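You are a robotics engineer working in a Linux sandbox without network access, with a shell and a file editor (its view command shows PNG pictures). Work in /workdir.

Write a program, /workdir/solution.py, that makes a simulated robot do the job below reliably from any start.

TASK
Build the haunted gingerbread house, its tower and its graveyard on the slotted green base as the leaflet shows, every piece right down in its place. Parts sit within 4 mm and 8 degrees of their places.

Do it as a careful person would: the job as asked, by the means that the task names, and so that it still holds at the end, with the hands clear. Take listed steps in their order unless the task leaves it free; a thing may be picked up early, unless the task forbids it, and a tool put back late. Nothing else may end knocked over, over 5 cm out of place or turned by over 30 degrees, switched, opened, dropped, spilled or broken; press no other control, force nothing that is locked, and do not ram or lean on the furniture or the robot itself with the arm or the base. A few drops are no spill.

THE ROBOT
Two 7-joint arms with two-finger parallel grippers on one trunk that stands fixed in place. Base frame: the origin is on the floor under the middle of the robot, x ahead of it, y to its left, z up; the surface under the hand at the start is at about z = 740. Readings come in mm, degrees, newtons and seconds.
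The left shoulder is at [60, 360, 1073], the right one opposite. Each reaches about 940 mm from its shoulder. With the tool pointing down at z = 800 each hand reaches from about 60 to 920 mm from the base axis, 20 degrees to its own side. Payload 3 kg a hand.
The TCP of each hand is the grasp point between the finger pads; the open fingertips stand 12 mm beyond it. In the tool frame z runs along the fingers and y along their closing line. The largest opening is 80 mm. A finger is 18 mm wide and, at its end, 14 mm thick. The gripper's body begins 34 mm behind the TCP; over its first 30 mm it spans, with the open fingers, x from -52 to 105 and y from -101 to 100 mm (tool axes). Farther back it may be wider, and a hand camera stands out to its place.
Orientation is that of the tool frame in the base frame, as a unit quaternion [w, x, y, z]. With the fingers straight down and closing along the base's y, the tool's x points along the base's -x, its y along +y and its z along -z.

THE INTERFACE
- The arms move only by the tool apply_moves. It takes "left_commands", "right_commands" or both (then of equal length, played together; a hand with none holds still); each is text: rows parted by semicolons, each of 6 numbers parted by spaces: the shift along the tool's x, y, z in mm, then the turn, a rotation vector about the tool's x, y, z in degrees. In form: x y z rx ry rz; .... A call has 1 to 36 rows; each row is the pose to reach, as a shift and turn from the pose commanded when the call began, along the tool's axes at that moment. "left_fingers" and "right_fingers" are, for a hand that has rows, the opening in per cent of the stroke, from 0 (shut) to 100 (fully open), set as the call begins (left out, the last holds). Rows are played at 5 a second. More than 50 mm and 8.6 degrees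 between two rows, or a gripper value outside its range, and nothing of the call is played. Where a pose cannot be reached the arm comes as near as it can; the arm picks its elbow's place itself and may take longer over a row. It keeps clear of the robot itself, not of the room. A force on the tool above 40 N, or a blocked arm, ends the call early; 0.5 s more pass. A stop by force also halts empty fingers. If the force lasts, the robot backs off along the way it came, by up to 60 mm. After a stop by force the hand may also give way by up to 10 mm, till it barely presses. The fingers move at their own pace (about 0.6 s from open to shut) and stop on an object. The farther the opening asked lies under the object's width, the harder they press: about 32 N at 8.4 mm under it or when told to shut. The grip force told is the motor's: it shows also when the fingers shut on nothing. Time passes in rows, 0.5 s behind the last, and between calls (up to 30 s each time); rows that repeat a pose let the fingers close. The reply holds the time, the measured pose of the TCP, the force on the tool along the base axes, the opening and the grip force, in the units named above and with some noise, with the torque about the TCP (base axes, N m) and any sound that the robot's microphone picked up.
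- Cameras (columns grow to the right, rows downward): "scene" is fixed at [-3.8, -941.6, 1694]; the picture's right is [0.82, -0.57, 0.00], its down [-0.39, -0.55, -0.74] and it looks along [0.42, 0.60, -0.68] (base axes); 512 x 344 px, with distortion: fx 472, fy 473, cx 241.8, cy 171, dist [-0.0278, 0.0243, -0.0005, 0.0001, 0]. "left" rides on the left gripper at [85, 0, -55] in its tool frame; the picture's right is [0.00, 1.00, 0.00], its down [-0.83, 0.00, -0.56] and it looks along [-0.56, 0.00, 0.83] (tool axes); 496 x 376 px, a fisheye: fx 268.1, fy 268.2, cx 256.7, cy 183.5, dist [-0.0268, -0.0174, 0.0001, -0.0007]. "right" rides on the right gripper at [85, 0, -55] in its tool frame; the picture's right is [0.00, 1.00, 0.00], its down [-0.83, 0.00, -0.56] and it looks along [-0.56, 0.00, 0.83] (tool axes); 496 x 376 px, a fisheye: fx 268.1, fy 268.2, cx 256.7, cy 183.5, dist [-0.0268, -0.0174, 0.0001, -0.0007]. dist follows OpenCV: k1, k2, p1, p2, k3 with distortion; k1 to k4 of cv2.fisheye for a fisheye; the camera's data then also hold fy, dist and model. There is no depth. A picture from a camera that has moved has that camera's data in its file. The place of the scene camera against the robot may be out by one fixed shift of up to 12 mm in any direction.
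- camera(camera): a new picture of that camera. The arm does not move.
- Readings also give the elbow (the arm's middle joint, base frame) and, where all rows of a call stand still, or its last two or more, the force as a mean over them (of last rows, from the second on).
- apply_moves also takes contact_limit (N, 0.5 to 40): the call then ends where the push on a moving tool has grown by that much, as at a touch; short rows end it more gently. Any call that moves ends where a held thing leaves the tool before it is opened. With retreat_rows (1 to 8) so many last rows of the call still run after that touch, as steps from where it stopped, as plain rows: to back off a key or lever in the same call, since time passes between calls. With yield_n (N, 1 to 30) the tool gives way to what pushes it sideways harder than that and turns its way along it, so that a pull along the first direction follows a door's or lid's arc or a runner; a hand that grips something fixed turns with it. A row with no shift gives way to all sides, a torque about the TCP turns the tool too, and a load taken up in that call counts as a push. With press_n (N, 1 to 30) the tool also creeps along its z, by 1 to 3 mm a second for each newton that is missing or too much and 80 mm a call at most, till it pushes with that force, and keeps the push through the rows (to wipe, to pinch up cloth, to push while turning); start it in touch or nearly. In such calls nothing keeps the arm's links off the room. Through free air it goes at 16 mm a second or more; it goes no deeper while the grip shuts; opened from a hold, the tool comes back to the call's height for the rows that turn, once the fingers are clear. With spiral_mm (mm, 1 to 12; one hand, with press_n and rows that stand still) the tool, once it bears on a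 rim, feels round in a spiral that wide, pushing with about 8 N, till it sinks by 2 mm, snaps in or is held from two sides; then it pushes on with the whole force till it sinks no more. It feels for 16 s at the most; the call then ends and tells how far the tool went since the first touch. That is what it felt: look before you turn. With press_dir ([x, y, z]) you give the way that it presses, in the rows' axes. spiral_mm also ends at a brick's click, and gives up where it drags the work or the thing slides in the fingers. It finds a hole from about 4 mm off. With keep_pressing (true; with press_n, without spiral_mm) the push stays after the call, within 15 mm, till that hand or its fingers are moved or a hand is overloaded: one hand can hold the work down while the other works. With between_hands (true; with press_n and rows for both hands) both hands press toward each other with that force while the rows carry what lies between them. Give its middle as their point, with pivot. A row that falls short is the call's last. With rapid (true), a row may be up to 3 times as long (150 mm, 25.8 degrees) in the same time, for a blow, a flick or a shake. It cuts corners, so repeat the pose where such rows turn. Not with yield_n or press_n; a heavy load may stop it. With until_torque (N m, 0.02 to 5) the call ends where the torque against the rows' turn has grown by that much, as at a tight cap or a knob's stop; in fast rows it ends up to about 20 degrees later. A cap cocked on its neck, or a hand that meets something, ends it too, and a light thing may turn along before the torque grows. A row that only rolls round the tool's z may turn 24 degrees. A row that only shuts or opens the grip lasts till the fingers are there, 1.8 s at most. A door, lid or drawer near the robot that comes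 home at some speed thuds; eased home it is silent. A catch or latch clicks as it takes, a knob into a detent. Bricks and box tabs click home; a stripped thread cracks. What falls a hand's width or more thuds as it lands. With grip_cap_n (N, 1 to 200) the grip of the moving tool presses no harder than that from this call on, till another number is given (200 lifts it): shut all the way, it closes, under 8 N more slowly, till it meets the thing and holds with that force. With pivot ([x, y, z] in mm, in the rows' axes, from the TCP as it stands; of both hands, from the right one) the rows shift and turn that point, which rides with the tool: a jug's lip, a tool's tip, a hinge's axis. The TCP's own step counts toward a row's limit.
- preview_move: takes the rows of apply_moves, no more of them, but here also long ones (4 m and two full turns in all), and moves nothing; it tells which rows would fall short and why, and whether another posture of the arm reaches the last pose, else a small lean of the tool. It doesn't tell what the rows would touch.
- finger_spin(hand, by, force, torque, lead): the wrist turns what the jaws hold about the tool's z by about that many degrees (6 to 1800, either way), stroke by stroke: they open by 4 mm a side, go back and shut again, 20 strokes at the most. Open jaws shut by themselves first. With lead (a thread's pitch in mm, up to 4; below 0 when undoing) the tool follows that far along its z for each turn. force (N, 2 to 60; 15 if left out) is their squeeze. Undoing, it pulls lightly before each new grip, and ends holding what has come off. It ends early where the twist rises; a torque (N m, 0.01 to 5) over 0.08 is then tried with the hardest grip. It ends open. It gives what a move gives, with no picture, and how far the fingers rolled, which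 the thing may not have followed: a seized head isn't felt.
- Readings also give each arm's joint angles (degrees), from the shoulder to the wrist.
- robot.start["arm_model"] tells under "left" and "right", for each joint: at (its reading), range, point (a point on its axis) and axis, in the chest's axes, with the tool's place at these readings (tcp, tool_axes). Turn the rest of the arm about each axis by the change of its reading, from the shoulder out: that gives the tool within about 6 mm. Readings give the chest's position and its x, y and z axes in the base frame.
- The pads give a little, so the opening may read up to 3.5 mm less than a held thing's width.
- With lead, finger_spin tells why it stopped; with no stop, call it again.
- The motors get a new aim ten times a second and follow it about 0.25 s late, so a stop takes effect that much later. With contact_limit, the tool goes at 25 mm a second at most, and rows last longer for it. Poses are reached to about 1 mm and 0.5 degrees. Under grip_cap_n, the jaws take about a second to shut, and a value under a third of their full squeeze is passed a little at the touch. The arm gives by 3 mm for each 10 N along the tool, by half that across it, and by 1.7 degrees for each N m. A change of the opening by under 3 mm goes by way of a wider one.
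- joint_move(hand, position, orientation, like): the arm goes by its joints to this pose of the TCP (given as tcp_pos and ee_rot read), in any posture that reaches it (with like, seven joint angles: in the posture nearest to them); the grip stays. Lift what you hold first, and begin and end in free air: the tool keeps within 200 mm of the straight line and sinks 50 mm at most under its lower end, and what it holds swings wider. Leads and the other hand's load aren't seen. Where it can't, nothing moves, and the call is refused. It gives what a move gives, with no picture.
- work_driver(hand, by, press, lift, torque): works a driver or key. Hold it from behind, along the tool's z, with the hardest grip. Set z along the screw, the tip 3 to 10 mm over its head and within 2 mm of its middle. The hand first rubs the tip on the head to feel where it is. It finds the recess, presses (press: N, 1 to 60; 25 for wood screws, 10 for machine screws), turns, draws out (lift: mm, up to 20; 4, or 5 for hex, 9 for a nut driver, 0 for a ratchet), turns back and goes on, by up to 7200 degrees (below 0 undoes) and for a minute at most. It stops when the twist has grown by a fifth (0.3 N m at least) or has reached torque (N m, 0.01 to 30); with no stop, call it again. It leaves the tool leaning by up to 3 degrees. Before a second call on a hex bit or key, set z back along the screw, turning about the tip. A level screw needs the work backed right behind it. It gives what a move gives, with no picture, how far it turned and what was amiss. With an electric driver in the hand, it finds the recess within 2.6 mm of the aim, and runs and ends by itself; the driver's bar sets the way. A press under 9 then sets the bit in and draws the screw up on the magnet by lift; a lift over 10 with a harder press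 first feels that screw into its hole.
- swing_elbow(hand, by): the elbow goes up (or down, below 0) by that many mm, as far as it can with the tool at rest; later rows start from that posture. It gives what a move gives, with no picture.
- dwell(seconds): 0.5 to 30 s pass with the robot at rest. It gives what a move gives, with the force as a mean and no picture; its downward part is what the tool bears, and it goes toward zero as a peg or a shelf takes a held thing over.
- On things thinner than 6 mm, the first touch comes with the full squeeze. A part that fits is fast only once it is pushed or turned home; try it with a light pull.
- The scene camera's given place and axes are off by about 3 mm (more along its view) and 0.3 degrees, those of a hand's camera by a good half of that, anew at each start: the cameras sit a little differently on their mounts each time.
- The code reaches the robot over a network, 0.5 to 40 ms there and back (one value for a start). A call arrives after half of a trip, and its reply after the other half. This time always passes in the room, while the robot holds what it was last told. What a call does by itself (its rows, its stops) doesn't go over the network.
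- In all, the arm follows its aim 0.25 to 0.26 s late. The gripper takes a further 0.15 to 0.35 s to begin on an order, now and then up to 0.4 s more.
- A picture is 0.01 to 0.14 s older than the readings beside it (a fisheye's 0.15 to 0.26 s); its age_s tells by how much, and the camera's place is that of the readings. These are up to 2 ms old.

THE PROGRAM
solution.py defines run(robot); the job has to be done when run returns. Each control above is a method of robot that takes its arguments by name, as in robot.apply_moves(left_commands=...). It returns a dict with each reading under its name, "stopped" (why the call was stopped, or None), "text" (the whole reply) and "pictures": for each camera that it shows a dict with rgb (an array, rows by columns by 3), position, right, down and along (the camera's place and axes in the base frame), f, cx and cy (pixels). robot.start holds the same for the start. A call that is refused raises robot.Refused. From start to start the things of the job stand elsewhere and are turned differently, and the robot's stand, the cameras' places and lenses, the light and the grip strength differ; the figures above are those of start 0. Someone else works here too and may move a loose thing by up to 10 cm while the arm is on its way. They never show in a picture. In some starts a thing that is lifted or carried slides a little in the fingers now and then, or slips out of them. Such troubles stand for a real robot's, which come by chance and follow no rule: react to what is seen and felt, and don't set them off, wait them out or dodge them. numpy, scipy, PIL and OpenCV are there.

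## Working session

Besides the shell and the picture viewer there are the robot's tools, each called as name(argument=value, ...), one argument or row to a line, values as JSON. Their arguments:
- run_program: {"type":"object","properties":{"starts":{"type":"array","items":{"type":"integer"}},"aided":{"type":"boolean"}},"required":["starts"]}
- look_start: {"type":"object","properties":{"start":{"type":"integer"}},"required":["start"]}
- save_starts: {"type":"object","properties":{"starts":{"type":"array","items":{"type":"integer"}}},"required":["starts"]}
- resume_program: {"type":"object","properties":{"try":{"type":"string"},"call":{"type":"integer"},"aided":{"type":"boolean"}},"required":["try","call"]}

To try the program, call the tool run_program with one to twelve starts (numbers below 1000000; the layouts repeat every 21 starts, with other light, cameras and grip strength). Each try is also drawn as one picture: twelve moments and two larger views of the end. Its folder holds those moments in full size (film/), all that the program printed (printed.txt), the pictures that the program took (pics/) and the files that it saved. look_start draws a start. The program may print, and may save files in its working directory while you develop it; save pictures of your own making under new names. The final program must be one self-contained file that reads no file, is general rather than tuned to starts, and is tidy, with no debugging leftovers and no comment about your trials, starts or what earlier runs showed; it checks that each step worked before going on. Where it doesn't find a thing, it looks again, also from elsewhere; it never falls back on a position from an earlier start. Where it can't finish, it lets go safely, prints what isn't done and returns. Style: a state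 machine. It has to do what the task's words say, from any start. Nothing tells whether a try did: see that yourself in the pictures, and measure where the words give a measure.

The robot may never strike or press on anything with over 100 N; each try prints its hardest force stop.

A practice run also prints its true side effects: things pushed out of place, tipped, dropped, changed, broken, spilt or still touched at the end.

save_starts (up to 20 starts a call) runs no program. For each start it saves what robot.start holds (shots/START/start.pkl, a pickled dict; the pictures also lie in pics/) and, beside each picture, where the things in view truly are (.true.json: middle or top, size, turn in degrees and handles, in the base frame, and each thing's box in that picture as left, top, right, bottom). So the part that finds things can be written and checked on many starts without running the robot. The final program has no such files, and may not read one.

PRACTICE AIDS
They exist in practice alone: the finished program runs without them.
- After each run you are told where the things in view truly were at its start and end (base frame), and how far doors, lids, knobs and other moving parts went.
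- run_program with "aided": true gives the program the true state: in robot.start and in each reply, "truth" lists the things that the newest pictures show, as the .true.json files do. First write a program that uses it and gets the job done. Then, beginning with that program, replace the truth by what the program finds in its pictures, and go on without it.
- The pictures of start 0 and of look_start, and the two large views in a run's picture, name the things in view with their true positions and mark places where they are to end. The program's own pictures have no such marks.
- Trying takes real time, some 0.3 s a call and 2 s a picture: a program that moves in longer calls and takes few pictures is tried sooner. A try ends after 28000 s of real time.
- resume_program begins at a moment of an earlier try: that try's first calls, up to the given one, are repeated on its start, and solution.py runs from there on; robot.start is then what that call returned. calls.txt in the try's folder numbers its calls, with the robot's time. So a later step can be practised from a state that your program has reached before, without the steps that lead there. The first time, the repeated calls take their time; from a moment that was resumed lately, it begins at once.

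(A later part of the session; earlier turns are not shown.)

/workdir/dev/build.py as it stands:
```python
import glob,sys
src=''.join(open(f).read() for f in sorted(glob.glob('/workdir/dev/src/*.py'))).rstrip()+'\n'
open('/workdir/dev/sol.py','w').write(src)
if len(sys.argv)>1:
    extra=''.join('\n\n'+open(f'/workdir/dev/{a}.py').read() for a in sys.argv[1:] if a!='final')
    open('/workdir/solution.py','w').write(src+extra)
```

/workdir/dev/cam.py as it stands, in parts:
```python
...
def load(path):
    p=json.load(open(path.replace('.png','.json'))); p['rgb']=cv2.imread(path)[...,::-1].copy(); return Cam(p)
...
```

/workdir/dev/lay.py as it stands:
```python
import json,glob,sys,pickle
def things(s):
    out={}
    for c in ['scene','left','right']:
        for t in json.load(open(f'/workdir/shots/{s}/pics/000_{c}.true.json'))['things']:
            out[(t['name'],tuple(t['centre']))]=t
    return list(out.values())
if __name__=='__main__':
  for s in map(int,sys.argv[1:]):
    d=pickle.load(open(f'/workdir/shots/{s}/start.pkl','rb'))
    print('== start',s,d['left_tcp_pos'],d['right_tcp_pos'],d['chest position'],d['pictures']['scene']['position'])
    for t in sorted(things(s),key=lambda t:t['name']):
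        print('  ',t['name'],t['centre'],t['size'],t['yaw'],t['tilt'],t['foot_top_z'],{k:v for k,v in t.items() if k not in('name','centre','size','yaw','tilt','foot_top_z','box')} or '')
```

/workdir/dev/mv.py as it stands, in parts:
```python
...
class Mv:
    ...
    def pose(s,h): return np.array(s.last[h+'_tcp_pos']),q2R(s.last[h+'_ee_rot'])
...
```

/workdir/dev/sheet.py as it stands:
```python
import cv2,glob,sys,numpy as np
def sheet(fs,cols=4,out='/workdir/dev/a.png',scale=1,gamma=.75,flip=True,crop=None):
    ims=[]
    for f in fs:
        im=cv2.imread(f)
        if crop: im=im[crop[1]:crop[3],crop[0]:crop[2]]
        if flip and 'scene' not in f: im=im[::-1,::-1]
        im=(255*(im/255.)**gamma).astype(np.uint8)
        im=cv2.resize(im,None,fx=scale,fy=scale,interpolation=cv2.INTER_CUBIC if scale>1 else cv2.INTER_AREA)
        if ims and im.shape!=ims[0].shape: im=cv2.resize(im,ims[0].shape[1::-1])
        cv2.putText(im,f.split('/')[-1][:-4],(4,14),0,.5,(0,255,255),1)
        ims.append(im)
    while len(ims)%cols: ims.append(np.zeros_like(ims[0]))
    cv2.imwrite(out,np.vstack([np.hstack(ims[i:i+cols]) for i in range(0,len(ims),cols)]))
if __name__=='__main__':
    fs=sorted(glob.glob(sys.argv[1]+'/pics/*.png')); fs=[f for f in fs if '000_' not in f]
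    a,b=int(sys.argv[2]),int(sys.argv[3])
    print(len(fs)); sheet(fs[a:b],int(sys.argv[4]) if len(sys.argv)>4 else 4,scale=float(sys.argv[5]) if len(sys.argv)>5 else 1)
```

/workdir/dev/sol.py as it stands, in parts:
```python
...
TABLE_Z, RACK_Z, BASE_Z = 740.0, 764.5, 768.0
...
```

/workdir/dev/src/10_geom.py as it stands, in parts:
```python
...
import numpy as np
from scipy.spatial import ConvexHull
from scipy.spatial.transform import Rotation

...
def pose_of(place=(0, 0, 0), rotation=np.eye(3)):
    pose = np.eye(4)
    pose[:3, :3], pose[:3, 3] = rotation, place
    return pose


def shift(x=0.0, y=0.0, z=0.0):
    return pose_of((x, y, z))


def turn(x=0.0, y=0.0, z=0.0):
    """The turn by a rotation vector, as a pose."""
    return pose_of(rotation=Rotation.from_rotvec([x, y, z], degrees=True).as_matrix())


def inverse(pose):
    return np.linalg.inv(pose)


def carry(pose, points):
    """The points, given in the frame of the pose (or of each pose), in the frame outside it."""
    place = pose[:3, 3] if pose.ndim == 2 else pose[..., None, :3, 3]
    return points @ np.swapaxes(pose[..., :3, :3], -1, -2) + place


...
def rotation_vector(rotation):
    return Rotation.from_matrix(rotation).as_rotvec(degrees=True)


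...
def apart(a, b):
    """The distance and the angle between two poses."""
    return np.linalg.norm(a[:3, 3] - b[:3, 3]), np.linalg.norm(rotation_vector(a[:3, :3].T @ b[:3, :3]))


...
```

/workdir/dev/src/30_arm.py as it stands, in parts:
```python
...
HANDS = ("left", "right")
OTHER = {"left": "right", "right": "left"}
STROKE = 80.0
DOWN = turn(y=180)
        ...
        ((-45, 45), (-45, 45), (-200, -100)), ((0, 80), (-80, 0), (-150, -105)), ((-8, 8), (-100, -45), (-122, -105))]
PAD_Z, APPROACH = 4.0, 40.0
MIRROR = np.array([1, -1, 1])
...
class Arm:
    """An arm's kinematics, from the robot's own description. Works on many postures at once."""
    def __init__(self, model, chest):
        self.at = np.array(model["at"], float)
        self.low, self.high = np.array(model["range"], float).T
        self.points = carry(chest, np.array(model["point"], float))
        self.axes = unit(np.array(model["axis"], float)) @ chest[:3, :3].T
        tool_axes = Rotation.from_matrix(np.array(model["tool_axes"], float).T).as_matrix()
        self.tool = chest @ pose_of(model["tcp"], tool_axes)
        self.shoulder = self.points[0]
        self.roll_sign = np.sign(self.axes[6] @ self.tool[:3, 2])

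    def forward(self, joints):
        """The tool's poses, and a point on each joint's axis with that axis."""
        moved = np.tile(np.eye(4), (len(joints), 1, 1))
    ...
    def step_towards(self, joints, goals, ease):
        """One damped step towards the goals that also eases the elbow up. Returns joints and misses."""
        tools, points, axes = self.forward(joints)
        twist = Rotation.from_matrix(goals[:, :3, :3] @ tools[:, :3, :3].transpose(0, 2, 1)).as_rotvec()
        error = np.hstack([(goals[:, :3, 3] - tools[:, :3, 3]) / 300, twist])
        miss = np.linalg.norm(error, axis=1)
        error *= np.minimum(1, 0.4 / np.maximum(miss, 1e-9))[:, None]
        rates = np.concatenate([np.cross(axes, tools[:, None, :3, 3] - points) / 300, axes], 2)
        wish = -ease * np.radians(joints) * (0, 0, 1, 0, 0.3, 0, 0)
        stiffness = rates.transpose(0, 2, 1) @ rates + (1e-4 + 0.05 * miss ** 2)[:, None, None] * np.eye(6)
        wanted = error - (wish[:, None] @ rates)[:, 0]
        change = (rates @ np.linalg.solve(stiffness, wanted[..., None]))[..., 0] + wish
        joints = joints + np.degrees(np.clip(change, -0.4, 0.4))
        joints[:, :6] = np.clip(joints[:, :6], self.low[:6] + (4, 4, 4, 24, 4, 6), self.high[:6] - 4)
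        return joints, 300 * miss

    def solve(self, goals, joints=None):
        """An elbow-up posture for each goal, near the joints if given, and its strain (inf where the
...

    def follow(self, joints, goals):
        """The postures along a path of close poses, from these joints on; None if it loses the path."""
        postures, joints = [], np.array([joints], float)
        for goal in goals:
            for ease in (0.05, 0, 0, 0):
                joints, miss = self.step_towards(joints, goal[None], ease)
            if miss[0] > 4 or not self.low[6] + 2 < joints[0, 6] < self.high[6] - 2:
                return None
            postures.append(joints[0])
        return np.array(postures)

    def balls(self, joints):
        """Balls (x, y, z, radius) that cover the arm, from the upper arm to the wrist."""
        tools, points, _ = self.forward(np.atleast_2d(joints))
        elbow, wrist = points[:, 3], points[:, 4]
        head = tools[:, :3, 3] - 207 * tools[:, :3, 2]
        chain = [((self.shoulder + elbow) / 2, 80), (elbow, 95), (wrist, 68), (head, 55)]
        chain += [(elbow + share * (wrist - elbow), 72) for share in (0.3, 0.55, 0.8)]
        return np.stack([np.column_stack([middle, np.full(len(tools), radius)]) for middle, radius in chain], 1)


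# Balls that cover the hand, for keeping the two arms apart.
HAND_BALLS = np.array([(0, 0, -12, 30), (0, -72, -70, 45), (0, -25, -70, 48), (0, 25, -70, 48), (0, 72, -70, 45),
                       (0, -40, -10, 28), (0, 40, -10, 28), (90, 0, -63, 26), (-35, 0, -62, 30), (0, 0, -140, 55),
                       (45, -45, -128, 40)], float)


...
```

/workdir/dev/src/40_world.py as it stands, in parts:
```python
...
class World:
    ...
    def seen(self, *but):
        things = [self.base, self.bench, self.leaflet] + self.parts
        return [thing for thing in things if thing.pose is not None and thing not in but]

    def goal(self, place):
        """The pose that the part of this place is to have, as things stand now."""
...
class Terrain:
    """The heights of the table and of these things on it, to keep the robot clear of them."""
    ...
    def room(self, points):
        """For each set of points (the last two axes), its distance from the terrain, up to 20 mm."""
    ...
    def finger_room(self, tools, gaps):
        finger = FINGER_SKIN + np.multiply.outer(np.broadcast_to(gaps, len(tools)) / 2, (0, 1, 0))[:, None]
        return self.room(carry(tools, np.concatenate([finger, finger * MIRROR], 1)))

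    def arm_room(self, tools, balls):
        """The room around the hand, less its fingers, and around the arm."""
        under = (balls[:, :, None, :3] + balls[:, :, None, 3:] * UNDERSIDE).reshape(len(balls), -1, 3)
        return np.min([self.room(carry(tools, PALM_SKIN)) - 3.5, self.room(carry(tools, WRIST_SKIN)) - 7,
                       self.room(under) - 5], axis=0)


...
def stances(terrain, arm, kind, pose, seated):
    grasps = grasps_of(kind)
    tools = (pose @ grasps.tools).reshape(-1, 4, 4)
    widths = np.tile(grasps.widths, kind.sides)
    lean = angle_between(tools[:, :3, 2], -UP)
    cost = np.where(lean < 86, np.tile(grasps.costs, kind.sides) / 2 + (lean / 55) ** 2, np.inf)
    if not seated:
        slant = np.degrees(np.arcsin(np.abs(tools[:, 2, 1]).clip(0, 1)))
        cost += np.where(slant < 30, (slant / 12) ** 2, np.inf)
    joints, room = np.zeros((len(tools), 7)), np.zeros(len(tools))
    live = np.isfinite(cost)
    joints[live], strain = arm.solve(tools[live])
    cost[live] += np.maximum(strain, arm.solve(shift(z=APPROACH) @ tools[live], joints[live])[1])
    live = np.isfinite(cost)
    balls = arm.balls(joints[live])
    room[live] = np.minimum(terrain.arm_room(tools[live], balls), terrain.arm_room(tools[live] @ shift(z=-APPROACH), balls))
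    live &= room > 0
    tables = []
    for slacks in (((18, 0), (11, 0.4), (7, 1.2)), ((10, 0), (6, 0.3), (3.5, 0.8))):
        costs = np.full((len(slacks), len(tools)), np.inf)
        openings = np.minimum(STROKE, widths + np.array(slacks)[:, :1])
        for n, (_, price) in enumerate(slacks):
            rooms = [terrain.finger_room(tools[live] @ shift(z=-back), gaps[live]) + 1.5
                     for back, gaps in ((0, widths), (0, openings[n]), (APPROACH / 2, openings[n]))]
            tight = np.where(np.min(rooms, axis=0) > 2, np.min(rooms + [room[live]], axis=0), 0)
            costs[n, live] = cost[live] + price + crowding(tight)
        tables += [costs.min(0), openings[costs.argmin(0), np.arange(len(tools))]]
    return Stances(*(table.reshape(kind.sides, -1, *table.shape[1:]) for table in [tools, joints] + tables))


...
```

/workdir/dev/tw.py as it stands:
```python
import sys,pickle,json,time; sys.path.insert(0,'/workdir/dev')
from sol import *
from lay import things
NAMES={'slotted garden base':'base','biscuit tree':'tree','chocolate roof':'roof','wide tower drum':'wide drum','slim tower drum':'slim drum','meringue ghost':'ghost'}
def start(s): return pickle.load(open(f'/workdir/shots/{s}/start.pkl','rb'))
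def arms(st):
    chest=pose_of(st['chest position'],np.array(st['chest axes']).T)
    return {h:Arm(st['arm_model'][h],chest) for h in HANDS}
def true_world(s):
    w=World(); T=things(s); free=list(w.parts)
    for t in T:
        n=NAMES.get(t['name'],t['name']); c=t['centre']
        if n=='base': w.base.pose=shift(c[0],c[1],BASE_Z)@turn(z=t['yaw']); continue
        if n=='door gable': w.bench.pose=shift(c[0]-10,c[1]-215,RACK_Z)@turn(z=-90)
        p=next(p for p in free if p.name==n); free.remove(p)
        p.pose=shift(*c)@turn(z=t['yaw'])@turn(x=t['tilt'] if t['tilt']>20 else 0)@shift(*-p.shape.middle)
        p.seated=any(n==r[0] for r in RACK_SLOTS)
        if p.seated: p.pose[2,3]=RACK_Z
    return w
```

```bash
cd /workdir/dev && export OMP_NUM_THREADS=1 OPENBLAS_NUM_THREADS=1; sed -i 's/.reshape(len(balls), -1, 3)/.reshape(-1, balls.shape[1] * len(UNDERSIDE), 3)/' src/40_world.py; sed -i 's/    return Stances(\*(table.reshape(kind.sides, -1, \*table.shape\[1:\])/    return Stances(*(table.reshape(kind.sides, -1, *table.shape[1:])/' src/40_world.py; python build.py; (python feas.py 0 1 2 3 4 5 6 7 8 9 10 > /tmp/f1.txt &  python feas.py 11 12 13 14 15 16 17 18 19 20 > /tmp/f2.txt; wait); cat /tmp/f1.txt /tmp/f2.txt
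```

```text
0 13s side:l0 side:l2 wind:l0 door:l0 roof:r0 wide:r0 slim:r2 spir:r0 chim:r0 pump[2 3] ghos[0 0] tree:l0 grav:l1 grav:r5 grav:r1 fenc:l1 fenc:r1
1 11s side:l0 side:l2 wind:l0 door:l0 roof:r0 **wideinf(pk inf 0 put 0 0) slim:r0 spir:l0 chim:l0 pump[4 2] ghos[0 0] tree:l0 grav:l2 **grav7(pk 0 0 put 3 4) grav:l0 fenc:r1 fenc:l1
2 11s side:l0 side:l2 wind:l0 door:l0 roof:r0 wide:r0 slim:r2 spir:r0 chim:r0 pump[3 2] ghos[0 0] tree:l0 grav:l2 grav:r5 grav:r1 fenc:r1 fenc:l1
3 8s side:l0 side:l3 **wind9(pk 3 inf put 0 0) door:l0 roof:r0 **wideinf(pk inf 2 put inf inf) **sliminf(pk inf 0 put 2 3) spir:r2 chim:r0 pump[inf 1] ghos[0 0] **treeinf(pk 0 inf put 0 0) **gravinf(pk 2 0 put inf inf) **gravinf(pk inf 0 put inf inf) **gravinf(pk inf 0 put inf inf) fenc:r1 **fencinf(pk 0 inf put inf inf)
4 9s side:l0 side:l2 wind:l1 door:l0 roof:r1 wide:r0 slim:r0 **spirinf(pk inf inf put 1 0) chim:r0 pump[2 2] ghos[0 1] tree:l0 grav:l1 grav:r5 grav:r1 fenc:l1 fenc:l1
5 12s side:l0 side:l3 wind:l0 door:l0 roof:r0 wide:r0 slim:l1 spir:r1 chim:r0 pump[7 2] ghos[0 1] tree:l0 grav:l2 **grav7(pk 0 0 put 3 4) grav:l0 fenc:r1 fenc:l1
6 10s side:l0 side:l2 wind:l0 door:l0 roof:r0 wide:r0 slim:l0 spir:r2 chim:r0 pump[9 2] ghos[0 1] tree:l0 grav:r2 **grav7(pk 0 0 put 3 4) grav:l0 fenc:l2 fenc:l1
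7 12s side:l0 side:l3 wind:l0 door:l0 roof:r0 wide:r0 slim:r0 spir:r0 chim:l0 pump[7 2] ghos[0 1] tree:l0 grav:l2 **grav7(pk 0 0 put 3 4) grav:l0 fenc:r1 fenc:l1
8 11s side:l0 side:l2 wind:l0 door:l0 roof:r0 wide:r0 slim:r1 spir:r0 chim:l0 pump[5 2] ghos[0 1] tree:l0 grav:l2 grav:r5 grav:r1 fenc:r1 fenc:l1
9 11s side:l0 side:l2 wind:l1 door:l0 roof:r0 **wideinf(pk 3 inf put inf 0) slim:r0 spir:r0 chim:r0 pump[2 2] ghos[0 1] tree:l0 grav:l1 grav:r5 grav:r1 fenc:l1 fenc:l1
10 12s side:l0 side:l2 wind:l0 door:l0 roof:r0 wide:r0 slim:r0 spir:r0 chim:r0 pump[4 2] ghos[0 0] tree:l0 grav:l2 **grav7(pk 0 0 put 3 4) grav:l0 fenc:r1 fenc:l1
11 13s side:l0 side:l2 wind:l0 door:l0 roof:r0 wide:r0 slim:r0 spir:r0 chim:l0 pump[4 2] ghos[0 0] tree:l0 grav:l2 **grav7(pk 0 0 put 3 4) grav:l0 fenc:r1 fenc:l1
12 10s side:l0 side:l2 wind:l0 door:l0 roof:r0 wide:l0 slim:l0 **spirinf(pk inf 0 put 0 0) chim:r0 pump[inf inf] ghos[2 0] tree:l1 grav:l4 **gravinf(pk 0 0 put 3 inf) grav:l0 fenc:r1 fenc:l1
13 11s side:r0 side:l2 wind:l0 door:l0 roof:r0 wide:r0 slim:r2 **spir9(pk inf 3 put 0 0) chim:r0 pump[2 1] ghos[1 3] tree:l2 grav:r1 **gravinf(pk 0 0 put 4 3) grav:r2 fenc:l1 fenc:l1
14 10s side:l0 side:l3 wind:l0 door:l0 roof:r0 wide:r0 slim:r0 **spirinf(pk inf 8 put 0 0) chim:r0 pump[7 2] ghos[0 1] tree:l0 grav:l2 **grav7(pk 0 0 put 3 4) grav:l0 fenc:r1 fenc:l1
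15 9s side:r0 side:l2 wind:l0 door:l0 roof:r0 wide:r0 slim:r2 spir:r0 chim:r0 pump[2 3] ghos[0 0] tree:l0 grav:l1 grav:r5 grav:r1 fenc:l1 fenc:r1
16 9s side:l0 side:l2 wind:l0 door:l0 roof:r1 **wideinf(pk 3 0 put inf inf) **sliminf(pk inf 0 put 0 inf) spir:l0 chim:r3 pump[2 1] ghos[0 0] tree:l0 **gravinf(pk 0 0 put inf inf) **gravinf(pk 0 0 put inf inf) **gravinf(pk 0 0 put inf inf) fenc:l1 **fencinf(pk 0 1 put inf inf)
17 12s side:l0 side:l3 wind:l0 door:l0 roof:r0 wide:r0 slim:r0 spir:r3 chim:r0 pump[7 2] ghos[0 1] tree:l0 grav:l2 **grav7(pk 0 0 put 3 4) grav:l0 fenc:r1 fenc:l1
18 10s side:r0 side:l1 wind:l2 door:r0 roof:r0 wide:r0 slim:r2 spir:r3 **chiminf(pk inf 1 put 0 0) pump[2 3] ghos[0 0] tree:l0 grav:l1 grav:r5 grav:r1 fenc:l1 fenc:r1
19 9s side:l0 side:l1 wind:l0 door:l0 roof:r0 **wideinf(pk inf 0 put inf inf) slim:l0 spir:r1 chim:r0 pump[1 2] ghos[0 0] tree:l0 grav:r1 **gravinf(pk 0 0 put inf 4) **gravinf(pk 1 0 put inf inf) fenc:r1 **fencinf(pk 0 5 put inf 0)
20 11s side:l0 side:l2 wind:l1 door:l0 roof:r1 wide:r1 slim:r0 spir:r0 chim:r0 pump[2 2] ghos[0 1] tree:l0 grav:l1 grav:r5 grav:r1 fenc:l1 fenc:l1
```

```bash
cd /workdir
cat > dev/src/50_body.py <<'E'
# ----------------------------------------------------------------------------------------------
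# Moving the arms
# ----------------------------------------------------------------------------------------------

class Setback(Exception):
    """A step did not go as meant."""


ROW_SHIFT, ROW_TURN, CALL_ROWS = 45.0, 8.0, 36
JOINT_WEIGHTS = np.array([1.6, 1.4, 1.0, 1.0, 0.6, 0.6, 0.35])
DETOURS = np.array([(-back, 0, up) for back in (0, 50, 130, 250) for up in (0, 30, 70, 120, 180, 260)][1:], float)


def between(start, goal, step=ROW_SHIFT):
    """Poses on the straight way from start to goal, a row apart; the last is the goal."""
    distance, angle = apart(start, goal)
    shares = np.linspace(0, 1, 1 + max(1, int(np.ceil(max(distance / step, angle / ROW_TURN)))))[1:]
    spin = rotation_vector(start[:3, :3].T @ goal[:3, :3])
    return [shift(*(share * (goal - start)[:3, 3])) @ start @ turn(*(share * spin)) for share in shares]


def as_rows(start, poses):
    steps = inverse(start) @ np.array(poses)
    rows = np.hstack([steps[:, :3, 3], rotation_vector(steps[:, :3, :3])])
    return "; ".join(" ".join(f"{value:.3f}" for value in row) for row in rows)


class Body:
    """The robot with its newest readings, and what each hand holds (a part and its pose in the tool)."""

    def __init__(self, robot, world):
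        self.robot, self.world, self.reading = robot, world, robot.start
        chest = pose_of(robot.start["chest position"], np.array(robot.start["chest axes"]).T)
        self.arms = {hand: Arm(robot.start["arm_model"][hand], chest) for hand in HANDS}
        self.loads = {hand: None for hand in HANDS}

    def tool(self, hand):
        w, x, y, z = self.reading[f"{hand}_ee_rot"]
        return pose_of(self.reading[f"{hand}_tcp_pos"], Rotation.from_quat([x, y, z, w]).as_matrix())

    def joints(self, hand):
        return self.arms[hand].solve(self.tool(hand)[None], np.array([self.reading[f"{hand}_joint angles"]]))[0][0]

    def gap(self, hand):
        return self.reading[f"{hand}_finger_gap"]

    def force(self, hand):
        return np.array(self.reading[f"{hand}_contact_force"])

    def balls(self, hand):
        """Balls that cover this arm, its hand and its load as they stand."""
        balls = self.arms[hand].all_balls(self.joints(hand)[None])[0]
        if self.loads[hand]:
            part, in_tool = self.loads[hand]
            balls = np.vstack([balls, [*carry(self.tool(hand) @ in_tool, part.shape.middle), part.shape.radius]])
        return balls

    def terrain(self, *but):
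        return Terrain(self.world.seen(*but, *(load[0] for load in self.loads.values() if load)))

    def play(self, hand, poses, opening=None, **options):
        """Takes the tool through these poses. Returns why it was stopped, if it was."""
        poses = list(poses)
        while poses:
            start = self.tool(hand)
            turns = np.linalg.norm(rotation_vector(start[:3, :3].T @ np.array(poses)[:CALL_ROWS - 1, :3, :3]), axis=1)
            count = max(1, (np.maximum.accumulate(turns) < 150).sum())
            call, poses = between(start, poses[0])[:-1][:1] + poses[:count], poses[count:]
            orders = {f"{hand}_commands": as_rows(start, call), **options}
            if opening is not None:
                orders[f"{hand}_fingers"], opening = float(np.clip(100 * opening / STROKE, 0, 100)), None
            self.reading = self.robot.apply_moves(**orders)
            if self.reading["stopped"]:
                return self.reading["stopped"]
            if apart(self.tool(hand), call[-1])[0] > 25:
                return "the arm fell short"
        return None

    def slide(self, hand, goal, step=ROW_SHIFT, **options):
        """A straight move."""
        return self.play(hand, between(self.tool(hand), goal, step), **options)

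    def settle(self, hand, goal, within):
        """Small moves until the tool reads as being at the goal."""
        for _ in range(3):
            distance, angle = apart(self.tool(hand), goal)
            if distance < within and angle < 2 * within:
                break
            self.slide(hand, goal, 15)

    def fingers(self, hand, opening):
        self.play(hand, [self.tool(hand)], opening)

    def room_along(self, hand, postures, terrain, others, gap):
        """The room around the arm, its hand and its load at each posture."""
        arm = self.arms[hand]
        tools, balls = arm.forward(postures)[0], arm.all_balls(postures)
        rooms = [terrain.finger_room(tools, gap), terrain.arm_room(tools, arm.balls(postures)) + 2,
                 ball_gap(balls, others) - 10, ball_gap(balls[:, -len(HAND_BALLS):], arm.trunk) - 10]
        if self.loads[hand]:
            part, in_tool = self.loads[hand]
            rooms.append(terrain.room(carry(tools @ in_tool, part.shape.skin[::2])))
        return np.min(rooms, axis=0)

    def route(self, hand, goal, terrain, gap):
        """Legs of close postures that lead to the goal posture through free air; None if there are none."""
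        arm, others = self.arms[hand], self.balls(OTHER[hand])
        ends = np.array([self.joints(hand), goal])
        end_tools = arm.forward(ends)[0]
        end_rooms = self.room_along(hand, ends, terrain, others, gap)
        nodes = [ends, [arm.home, np.r_[arm.home[:6], ends[0, 6]], np.r_[arm.home[:6], ends[1, 6]]]]
        for joints, tool in zip(ends, end_tools):
            postures, strain = arm.solve(np.array([shift(*way) @ tool for way in DETOURS]), np.tile(joints, (len(DETOURS), 1)))
            nodes.append(postures[np.isfinite(strain)])
        nodes = np.concatenate(nodes)

        def is_free(postures):
            away = np.linalg.norm(arm.forward(postures)[0][:, None, :3, 3] - end_tools[:, :3, 3], axis=2)
            wanted = np.minimum(14, (np.minimum(end_rooms, 6) - 1.5 + 0.08 * np.maximum(0, away - 50)).min(1))
            return self.room_along(hand, postures, terrain, others, gap) >= wanted

        def leg(a, b):
            return np.linspace(nodes[a], nodes[b], 2 + int(np.linalg.norm((nodes[a] - nodes[b]) * JOINT_WEIGHTS) / 1.5))

        nodes = nodes[is_free(nodes) | (np.arange(len(nodes)) < 2)]
        lengths = 8 + np.linalg.norm((nodes[:, None] - nodes) * JOINT_WEIGHTS, axis=2)
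        checked = set()
        for _ in range(400):
            before = dijkstra(lengths, indices=1, return_predecessors=True)[1]
            if before[0] < 0:
                return None
            path = [0]
            while path[-1] != 1:
                path.append(before[path[-1]])
            for a, b in zip(path, path[1:]):
                if (a, b) not in checked and not is_free(leg(a, b)).all():
                    lengths[a, b] = lengths[b, a] = 0
                    break
                checked.add((a, b))
            else:
                return [leg(a, b) for a, b in zip(path, path[1:])]
        return None

    def travel(self, hand, goal, opening=None):
        """Takes the arm to this posture through free air, moving the other arm away if need be."""
        terrain, gap = self.terrain(), max(self.gap(hand), opening or 0)
        legs = self.route(hand, goal, terrain, gap)
        if legs is None and not self.is_parked(OTHER[hand]) and goal is not self.arms[hand].home:
            self.park(OTHER[hand])
            legs = self.route(hand, goal, terrain, gap)
        if legs is None:
            raise Setback(f"no free way for the {hand} arm")
        poses = [self.tool(hand)]
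        for leg in legs:
            tools = self.arms[hand].forward(leg)[0]
            for tool, beyond in zip(tools, tools[1:]):
                distance, angle = apart(poses[-1], beyond)
                if distance > ROW_SHIFT or angle > ROW_TURN:
                    poses += between(poses[-1], tool)
            poses += between(poses[-1], tools[-1]) + [tools[-1]]
        stopped = self.play(hand, poses[1:-1], opening)
        if stopped:
            raise Setback(f"the {hand} arm was stopped on its way: {stopped}")

    def is_parked(self, hand):
        return np.linalg.norm(self.tool(hand)[:3, 3] - self.arms[hand].forward(self.arms[hand].home[None])[0][0, :3, 3]) < 30

    def park(self, hand):
        if not self.is_parked(hand):
            self.travel(hand, self.arms[hand].home)


E
python - <<'E'
p='/workdir/dev/src/10_geom.py'; s=open(p).read()
s=s.replace("from scipy.spatial import ConvexHull\n","from scipy.sparse.csgraph import dijkstra\nfrom scipy.spatial import ConvexHull\n"); open(p,'w').write(s)
p='/workdir/dev/src/30_arm.py'; s=open(p).read()
s=s.replace('''        self.roll_sign = np.sign(self.axes[6] @ self.tool[:3, 2])
''','''        self.roll_sign = np.sign(self.axes[6] @ self.tool[:3, 2])
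        self.home = self.solve((shift(430, 1.15 * self.shoulder[1], 1060) @ DOWN)[None])[0][0]
        self.trunk = np.array([(*(self.shoulder - (0, 0, drop)), 110) for drop in (0, 150, 300)])
''')
a=s.index('    def follow('); b=s.index('    def balls(')
s=s[:a]+s[b:]
a=s.index('\n\n# Balls that cover the hand')
s=s[:a]+'''
    def all_balls(self, joints):
        """Balls that cover the arm and its hand."""
        hand = np.tile(HAND_BALLS, (len(joints), 1, 1))
        hand[..., :3] = carry(self.forward(joints)[0], HAND_BALLS[:, :3])
        return np.concatenate([self.balls(joints), hand], 1)


def ball_gap(sets, balls):
    """The gap between each set of balls and these balls."""
    return (np.linalg.norm(sets[..., None, :3] - balls[:, :3], axis=-1) - sets[..., None, 3] - balls[:, 3]).min((-1, -2))


'''
s=s.replace("PAD_Z, APPROACH","""HAND_BALLS = np.array([(0, 0, -12, 30), (0, -72, -70, 45), (0, -25, -70, 48), (0, 25, -70, 48), (0, 72, -70, 45),
                       (0, -40, -10, 28), (0, 40, -10, 28), (90, 0, -63, 26), (-35, 0, -62, 30), (0, 0, -140, 55),
                       (45, -45, -128, 40)], float)
PAD_Z, APPROACH""")
s=s.replace("self.forward(np.atleast_2d(joints))","self.forward(joints)")
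open(p,'w').write(s)
E
cat > dev/x1.py <<'E'
import time,json
def run(robot):
    w=World(); b=Body(robot,w); t0=time.time()
    for h in HANDS:
        q=np.array([b.reading[h+'_joint angles']]); print('fk',h,apart(b.arms[h].forward(q)[0][0],b.tool(h)))
    def go(h,T,op=None):
        q,s=b.arms[h].solve(T[None]); t1=time.time(); c0=b.reading['clock']
        b.travel(h,q[0],op)
        qq=np.array([b.reading[h+'_joint angles']])
        print(h,T[:3,3].round(),'strain %.1f'%s[0],'err',np.round(apart(b.tool(h),T),1),'fk',np.round(apart(b.arms[h].forward(qq)[0][0],b.tool(h)),1),'q',qq[0].round(),'dq',(qq[0]-q[0]).round(),'real %.1f sim %.1f'%(time.time()-t1,b.reading['clock']-c0))
    for h,s in (('left',1),('right',-1)):
        for x,y,yaw in ((430,450,0),(430,130,0),(640,130,-25),(640,430,-10)):
            go(h,shift(x,s*y,1030)@turn(z=s*yaw)@DOWN); t1=time.time(); robot.camera(camera=h); print('cam %.1f'%(time.time()-t1))
        b.park(h)
    # layout 19: base (710,-34) yaw -16
    w.base.pose=shift(710,-34,BASE_Z)@turn(z=-16)
    P=w.base.pose@shift(-100,-92-30,759-BASE_Z+12)@turn(z=0)@DOWN
    go('right',shift(z=100)@P,0)
    b.slide('right',P)
    for i in range(12):
        b.slide('right',shift(*(w.base.pose[:3,1]*(i+1)*4))@P)
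        print(i,b.tool('right')[:3,3],b.force('right'))
    P=b.tool('right')
    b.slide('right',shift(*(w.base.pose[:3,1]*40))@P,step=8); print(b.tool('right')[:3,3],b.force('right'),b.reading['stopped'])
    b.slide('right',shift(z=150)@b.tool('right')); robot.camera(camera='right')
    print('total',time.time()-t0)
E
python dev/build.py x1; cat runs/009_start28/calls.txt | head -20; ls shots/19/pics
```

```text
1 1.7 s apply_moves
2 2.9 s apply_moves
3 6.4 s apply_moves
4 6.4 s camera
5 7.8 s apply_moves
6 8.9 s apply_moves
7 10.0 s apply_moves
8 12.0 s apply_moves
9 12.9 s apply_moves
10 14.0 s apply_moves
11 16.3 s apply_moves
12 16.3 s camera
13 18.2 s apply_moves
14 19.8 s apply_moves
15 20.9 s apply_moves
16 22.4 s apply_moves
17 23.7 s apply_moves
18 26.0 s apply_moves
19 27.9 s apply_moves
20 29.0 s apply_moves
000_left.json
000_left.png
000_left.true.json
000_right.json
000_right.png
000_right.true.json
000_scene.json
000_scene.png
000_scene.true.json
```

look_start(
  start=19,
)

```text
clock: 0.0
left_tcp_pos: [547.7, 205.9, 1071.4]
left_ee_rot: [0.0, 0.0, 1.0, 0.0]
left_contact_force: [0.5, 0.6, -0.5]
left_torque: [0.01, 0.0, 0.02]
left_finger_gap: 79.8
left_gripper_force: 0.1
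left_joint angles: [11.7, -6.1, 5.7, 125.6, 0.7, 60.5, 17.0]
left_elbow: [109.2, 343.0, 1395.9]
right_tcp_pos: [643.5, -273.2, 1046.1]
right_ee_rot: [0.0, 0.0, 1.0, 0.0]
right_contact_force: [-0.2, -0.3, 0.4]
right_torque: [0.0, 0.01, 0.0]
right_finger_gap: 80.2
right_gripper_force: 0.1
right_joint angles: [5.6, 8.5, 2.9, 111.6, -0.5, 60.0, 8.8]
right_elbow: [186.6, -341.3, 1376.5]
chest position: [-0.0, 0.0, 1073.0]
chest axes: [[1.0, 0.0, 0.0], [0.0, 1.0, 0.0], [0.0, 0.0, 1.0]]
pictures: runs/010_start19/pics/000_scene.png, runs/010_start19/pics/000_right.png, runs/010_start19/pics/000_left.png
```

View /workdir/runs/010_start19/pics/000_scene.png

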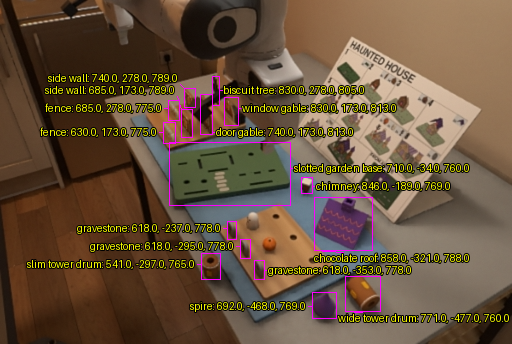

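```bash
cd /workdir && python - <<'E'
s=open('dev/x1.py').read()
s=s.replace("""    print('total'""","""    P=w.base.pose@shift(-142-35,25,759-BASE_Z+12)@turn(z=0)@DOWN
    b.slide('right',shift(z=150)@P); b.slide('right',P)
    for i in range(9):
        b.slide('right',shift(*(w.base.pose[:3,0]*(i+1)*10))@P,step=5)
        print(i,b.tool('right')[:3,3],b.force('right'))
    b.slide('right',shift(z=150)@b.tool('right')); robot.camera(camera='right')
    print('total'""")
s=s.replace("P[:3,1]*40","P[:3,1]*20").replace("w.base.pose[:3,1]*40","w.base.pose[:3,1]*25")
open('dev/x1.py','w').write(s)
E
python dev/build.py x1
```

```text
(no output)
```

run_program(
  starts=[19],
)

```text
start 19: the program ran to its end; ended at 54 s after 48 calls; force stops 0; side effects: none; picture: runs/011_start19/film.png
truly, at the start (base frame, mm): slotted garden base middle [710.0, -34.0, 760.0], turned -16.0 degrees; door gable middle [740.0, 173.0, 813.0], turned -90.0 degrees; window gable middle [830.0, 173.0, 813.0], turned -90.0 degrees; side wall middle [685.0, 173.0, 789.0], turned -90.0 degrees; side wall middle [740.0, 278.0, 789.0], turned -90.0 degrees; biscuit tree middle [830.0, 278.0, 805.0], turned -90.0 degrees; fence middle [630.0, 173.0, 775.0], turned -90.0 degrees; fence middle [685.0, 278.0, 775.0], turned -90.0 degrees; gravestone middle [618.0, -237.0, 778.0], turned -90.0 degrees; gravestone middle [618.0, -295.0, 778.0], turned -90.0 degrees; gravestone middle [618.0, -353.0, 778.0], turned -90.0 degrees; chocolate roof middle [858.0, -321.0, 788.0], turned 28.0 degrees; chimney middle [846.0, -189.0, 769.0], turned 33.0 degrees; wide tower drum middle [771.0, -477.0, 760.0], turned 176.0 degrees; slim tower drum middle [541.0, -297.0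, 765.0], turned 142.0 degrees; spire middle [692.0, -468.0, 769.0], turned -106.0 degrees
truly, at the end (base frame, mm): slotted garden base middle [787.0, -8.0, 760.0], turned -19.0 degrees; door gable middle [747.0, 190.0, 813.0], turned -91.0 degrees; window gable middle [837.0, 189.0, 813.0], turned -91.0 degrees; side wall middle [692.0, 191.0, 789.0], turned -91.0 degrees; side wall middle [749.0, 295.0, 789.0], turned -91.0 degrees; biscuit tree middle [839.0, 294.0, 805.0], turned -91.0 degrees; fence middle [637.0, 191.0, 775.0], turned -91.0 degrees; fence middle [694.0, 296.0, 775.0], turned -91.0 degrees; gravestone middle [620.0, -218.0, 778.0], turned -91.0 degrees; gravestone middle [620.0, -276.0, 778.0], turned -91.0 degrees; gravestone middle [619.0, -334.0, 778.0], turned -91.0 degrees; chocolate roof middle [859.0, -306.0, 788.0], turned 27.0 degrees; chimney middle [849.0, -173.0, 769.0], turned 33.0 degrees; wide tower drum middle [771.0, -477.0, 760.0], turned 176.0 degrees; slim tower drum middle [541.0, -297.0, 765.0], turned 142.0 degrees; spire middle [692.0, -468.0, 769.0], turned -106.0 degrees
619715401919), np.float64(0.042419304711071776))
fk right (np.float64(1.4042576900141688), np.float64(0.1229446555798897))
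left [ 430.  450. 1030.] strain 0.0 err [1.1 0.2] fk [0.4 0.1] q [ -2. -27. -11. 152.  -6.  55.  -8.] dq [ 11.  -1. -11.   0.  -6.   0.   5.] real 2.7 sim 2.8
cam 1.6
left [ 430.  130. 1030.] strain 0.0 err [1.9 0.2] fk [0.9 0.1] q [ 16. -17.  15. 143.   6.  54.  27.] dq [-16.  -1.  15.  -0.   5.   0.  -5.] real 2.6 sim 3.0
cam 1.9
left [ 640.  130. 1030.] strain 0.0 err [4.1 0.3] fk [0.2 0.1] q [ 12.  15.  10. 104.  -3.  61.  -1.] dq [-9.  0. 10. -0. -3.  0.  2.] real 2.4 sim 2.6
cam 1.8
left [ 640.  430. 1030.] strain 0.0 err [4.7 0.3] fk [0.5 0.1] q [ -5.   8.  -2. 115.   1.  57. -18.] dq [ 2. -0. -2.  1.  1. -1. -1.] real 2.6 sim 2.4
cam 1.8
right [ 430. -450. 1030.] strain 0.0 err [1.1 0.3] fk [0.3 0.1] q [ -5. -27.  -8. 152.  -5.  55. -10.] dq [ 8. -0. -8. -0. -5.  0.  3.] real 2.7 sim 2.8
cam 1.6
right [ 430. -130. 1030.] strain 0.0 err [3.3 0.7] fk [0.2 0.1] q [ 13. -17.  19. 143.   6.  53.  28.] dq [-19.  -1.  19.  -0.   6.  -0.  -4.] real 2.2 sim 2.2
cam 1.8
right [ 640. -130. 1030.] strain 0.0 err [1.5 0.3] fk [0.5 0.1] q [  9.  16.  13. 104.  -4.  61.  -1.] dq [-12.   1.  13.  -0.  -4.   0.   2.] real 1.7 sim 1.6
cam 1.5
right [ 640. -430. 1030.] strain 0.0 err [2.  0.5] fk [1.1 0.1] q [ -8.   8.   1. 114.   0.  57. -17.] dq [-1.  0.  1. -0.  0. -0. -1.] real 2.1 sim 2.2
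cam 1.2
right [ 580. -124.  871.] strain 0.0 err [5.3 0.2] fk [0.5 0.1] q [  9.  22.  15. 122.  -9.  37.  47.] dq [-15.   1.  15.  -1.  -9.   1.   6.] real 3.7 sim 3.4
0 [ 582.2 -120.3  771.2] [-0.5 -0.3  0.4]
1 [ 581.  -115.7  771.2] [0.6 0.2 0.6]
2 [ 583.  -112.1  770.8] [-0.1 -0.1  0.1]
3 [ 583.9 -107.9  772.3] [-0.9  0.7 -0.1]
4 [ 586.1 -105.6  771.3] [-2.7 -2.4  1. ]
5 [ 586.9 -100.6  770.8] [-2.2 -3.9  3.6]
6 [587.7 -96.5 771.5] [-1.9 -2.3 -0.4]
7 [589.4 -93.5 771.9] [-2.1 -2.7 -1.3]
8 [590.  -89.4 771.1] [-0.9 -3.6  0.1]
9 [590.5 -86.2 770.2] [-1.9 -3.8  4.9]
10 [591.7 -81.5 770. ] [-1.5 -3.3  0. ]
11 [594.1 -76.4 770.7] [-2.1 -4.1 -1.4]
[601.  -57.7 770.1] [ -4.8 -13.9   0.9] None
0 [557.   36.1 771. ] [-0.5 -0.2 -0.7]
1 [567.   35.4 771.2] [ 0.6 -0.3 -0.5]
2 [576.1  29.4 770.1] [ 0.1 -0.2  0.3]
3 [583.5  29.1 770.9] [-2.9 -0.7 -1. ]
4 [594.7  25.7 772. ] [-4.4  2.8 -0.1]
5 [604.6  22.3 771.8] [-4.9  2.   2. ]
6 [613.3  19.7 770.4] [-5.4  1.5  2.7]
7 [623.9  17.  771.1] [-5.5  1.4  2.9]
8 [634.   13.1 771.3] [-5.3  1.2  2.2]
total 85.36416387557983
```

```bash
cd /workdir
cd dev; cat > basemap.py <<'E'
from tw import *
A=arms(start(0))
def worst(x,y,yaw):
    w=World(); w.base.pose=shift(x,y,BASE_Z)@turn(z=yaw); res=[]
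    for pl,p in zip(w.places,w.parts):
        g=w.goal(pl)
        if pl.step>2 and pl.kind not in('roof','chimney','door gable','spire'):
            T=Terrain(w.seen())
            res.append((min(stances(T,A[h],p.kind,g,True).put_cost.min() for h in HANDS),pl.kind[:2]))
        p.pose=g; pl.part=p
    return max(res)
y=float(sys.argv[1])
for x in (640,690,740,790):
    print(y,x,' '.join('%d:%s%.0f'%(yaw,*worst(x,y,yaw)[::-1]) for yaw in (-180,-150,-120,-90,-70,-50,-30,-10,20,50,80,110,140)),flush=True)
E
export OMP_NUM_THREADS=1 OPENBLAS_NUM_THREADS=1; (python basemap.py -40 > /tmp/f1.txt &  python basemap.py 70 > /tmp/f2.txt; wait); cat /tmp/f1.txt /tmp/f2.txt
```

```text
-40.0 640 -180:gr3 -150:gr4 -120:gr3 -90:gr3 -70:gr3 -50:gr3 -30:gr3 -10:gr3 20:grinf 50:grinf 80:gr3 110:puinf 140:gr3
-40.0 690 -180:gh3 -150:gr4 -120:gr3 -90:gr3 -70:gr3 -50:gr3 -30:gr3 -10:grinf 20:grinf 50:grinf 80:puinf 110:puinf 140:puinf
-40.0 740 -180:trinf -150:trinf -120:trinf -90:gr4 -70:gr3 -50:gr3 -30:wi6 -10:wiinf 20:grinf 50:grinf 80:puinf 110:puinf 140:puinf
-40.0 790 -180:trinf -150:trinf -120:trinf -90:gr4 -70:gr3 -50:wi6 -30:wiinf -10:wiinf 20:wiinf 50:puinf 80:puinf 110:puinf 140:puinf
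70.0 640 -180:gr3 -150:gr4 -120:gr3 -90:gr3 -70:gr3 -50:gr3 -30:gr3 -10:grinf 20:grinf 50:grinf 80:puinf 110:puinf 140:gr3
70.0 690 -180:gr3 -150:gr4 -120:gr3 -90:gr3 -70:gr3 -50:gr3 -30:gr4 -10:grinf 20:grinf 50:grinf 80:puinf 110:puinf 140:ghinf
70.0 740 -180:trinf -150:trinf -120:gr3 -90:gr3 -70:gr3 -50:gr3 -30:wiinf -10:grinf 20:grinf 50:grinf 80:puinf 110:puinf 140:puinf
70.0 790 -180:trinf -150:trinf -120:trinf -90:gr3 -70:gr3 -50:wiinf -30:wiinf -10:wiinf 20:wiinf 50:puinf 80:puinf 110:puinf 140:trinf
```

```bash
cd /workdir && python dev/sheet.py runs/011_start19 0 10 4 0.9
```

```text
10
```

View /workdir/dev/a.png

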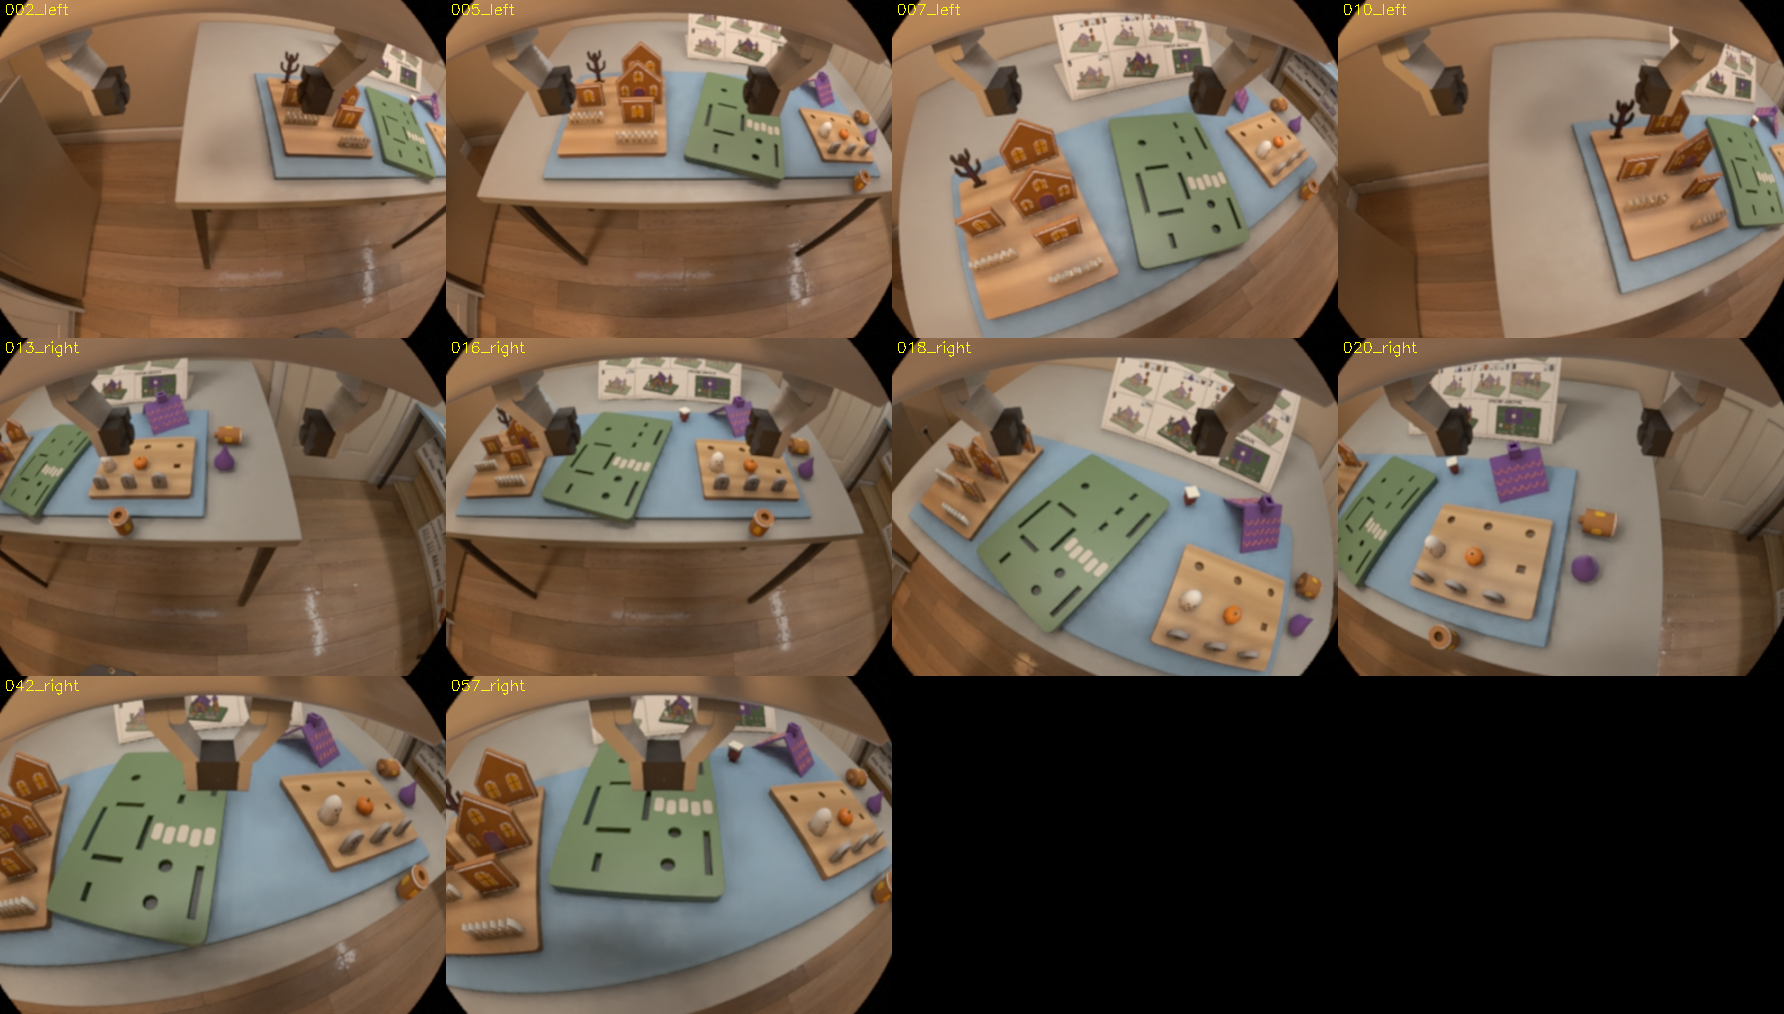

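```bash
cd /workdir && cat > dev/x2.py <<'E'
import time,json,pickle
def run(robot):
    w=World(); b=Body(robot,w); t0=time.time(); log=[]
    T=robot.start['truth']; c=next(t for t in T if t['name']=='door gable')['centre']
    bench=shift(c[0]-10,c[1]-215,RACK_Z)@turn(z=-90)
    for h,s in (('left',-1),('right',1)):
        for x,y,z,yaw in ((90,-130,255,-10),(420,-110,255,15),(300,20,255,0),(130,0,200,80),(-40,0,180,-50)):
            q,st=b.arms[h].solve((bench@shift(s*x,y,z)@turn(z=90+s*yaw)@DOWN)[None])
            if not np.isfinite(st[0]): print('skip',h,x); continue
            b.travel(h,q[0]); robot.camera(camera=h); log.append((h,b.tool(h),b.gap(h)))
        b.park(h)
    pickle.dump(log,open('log.pkl','wb'))
    print('total %.0f'%(time.time()-t0))
E
python dev/build.py x2
```

```text
(no output)
```

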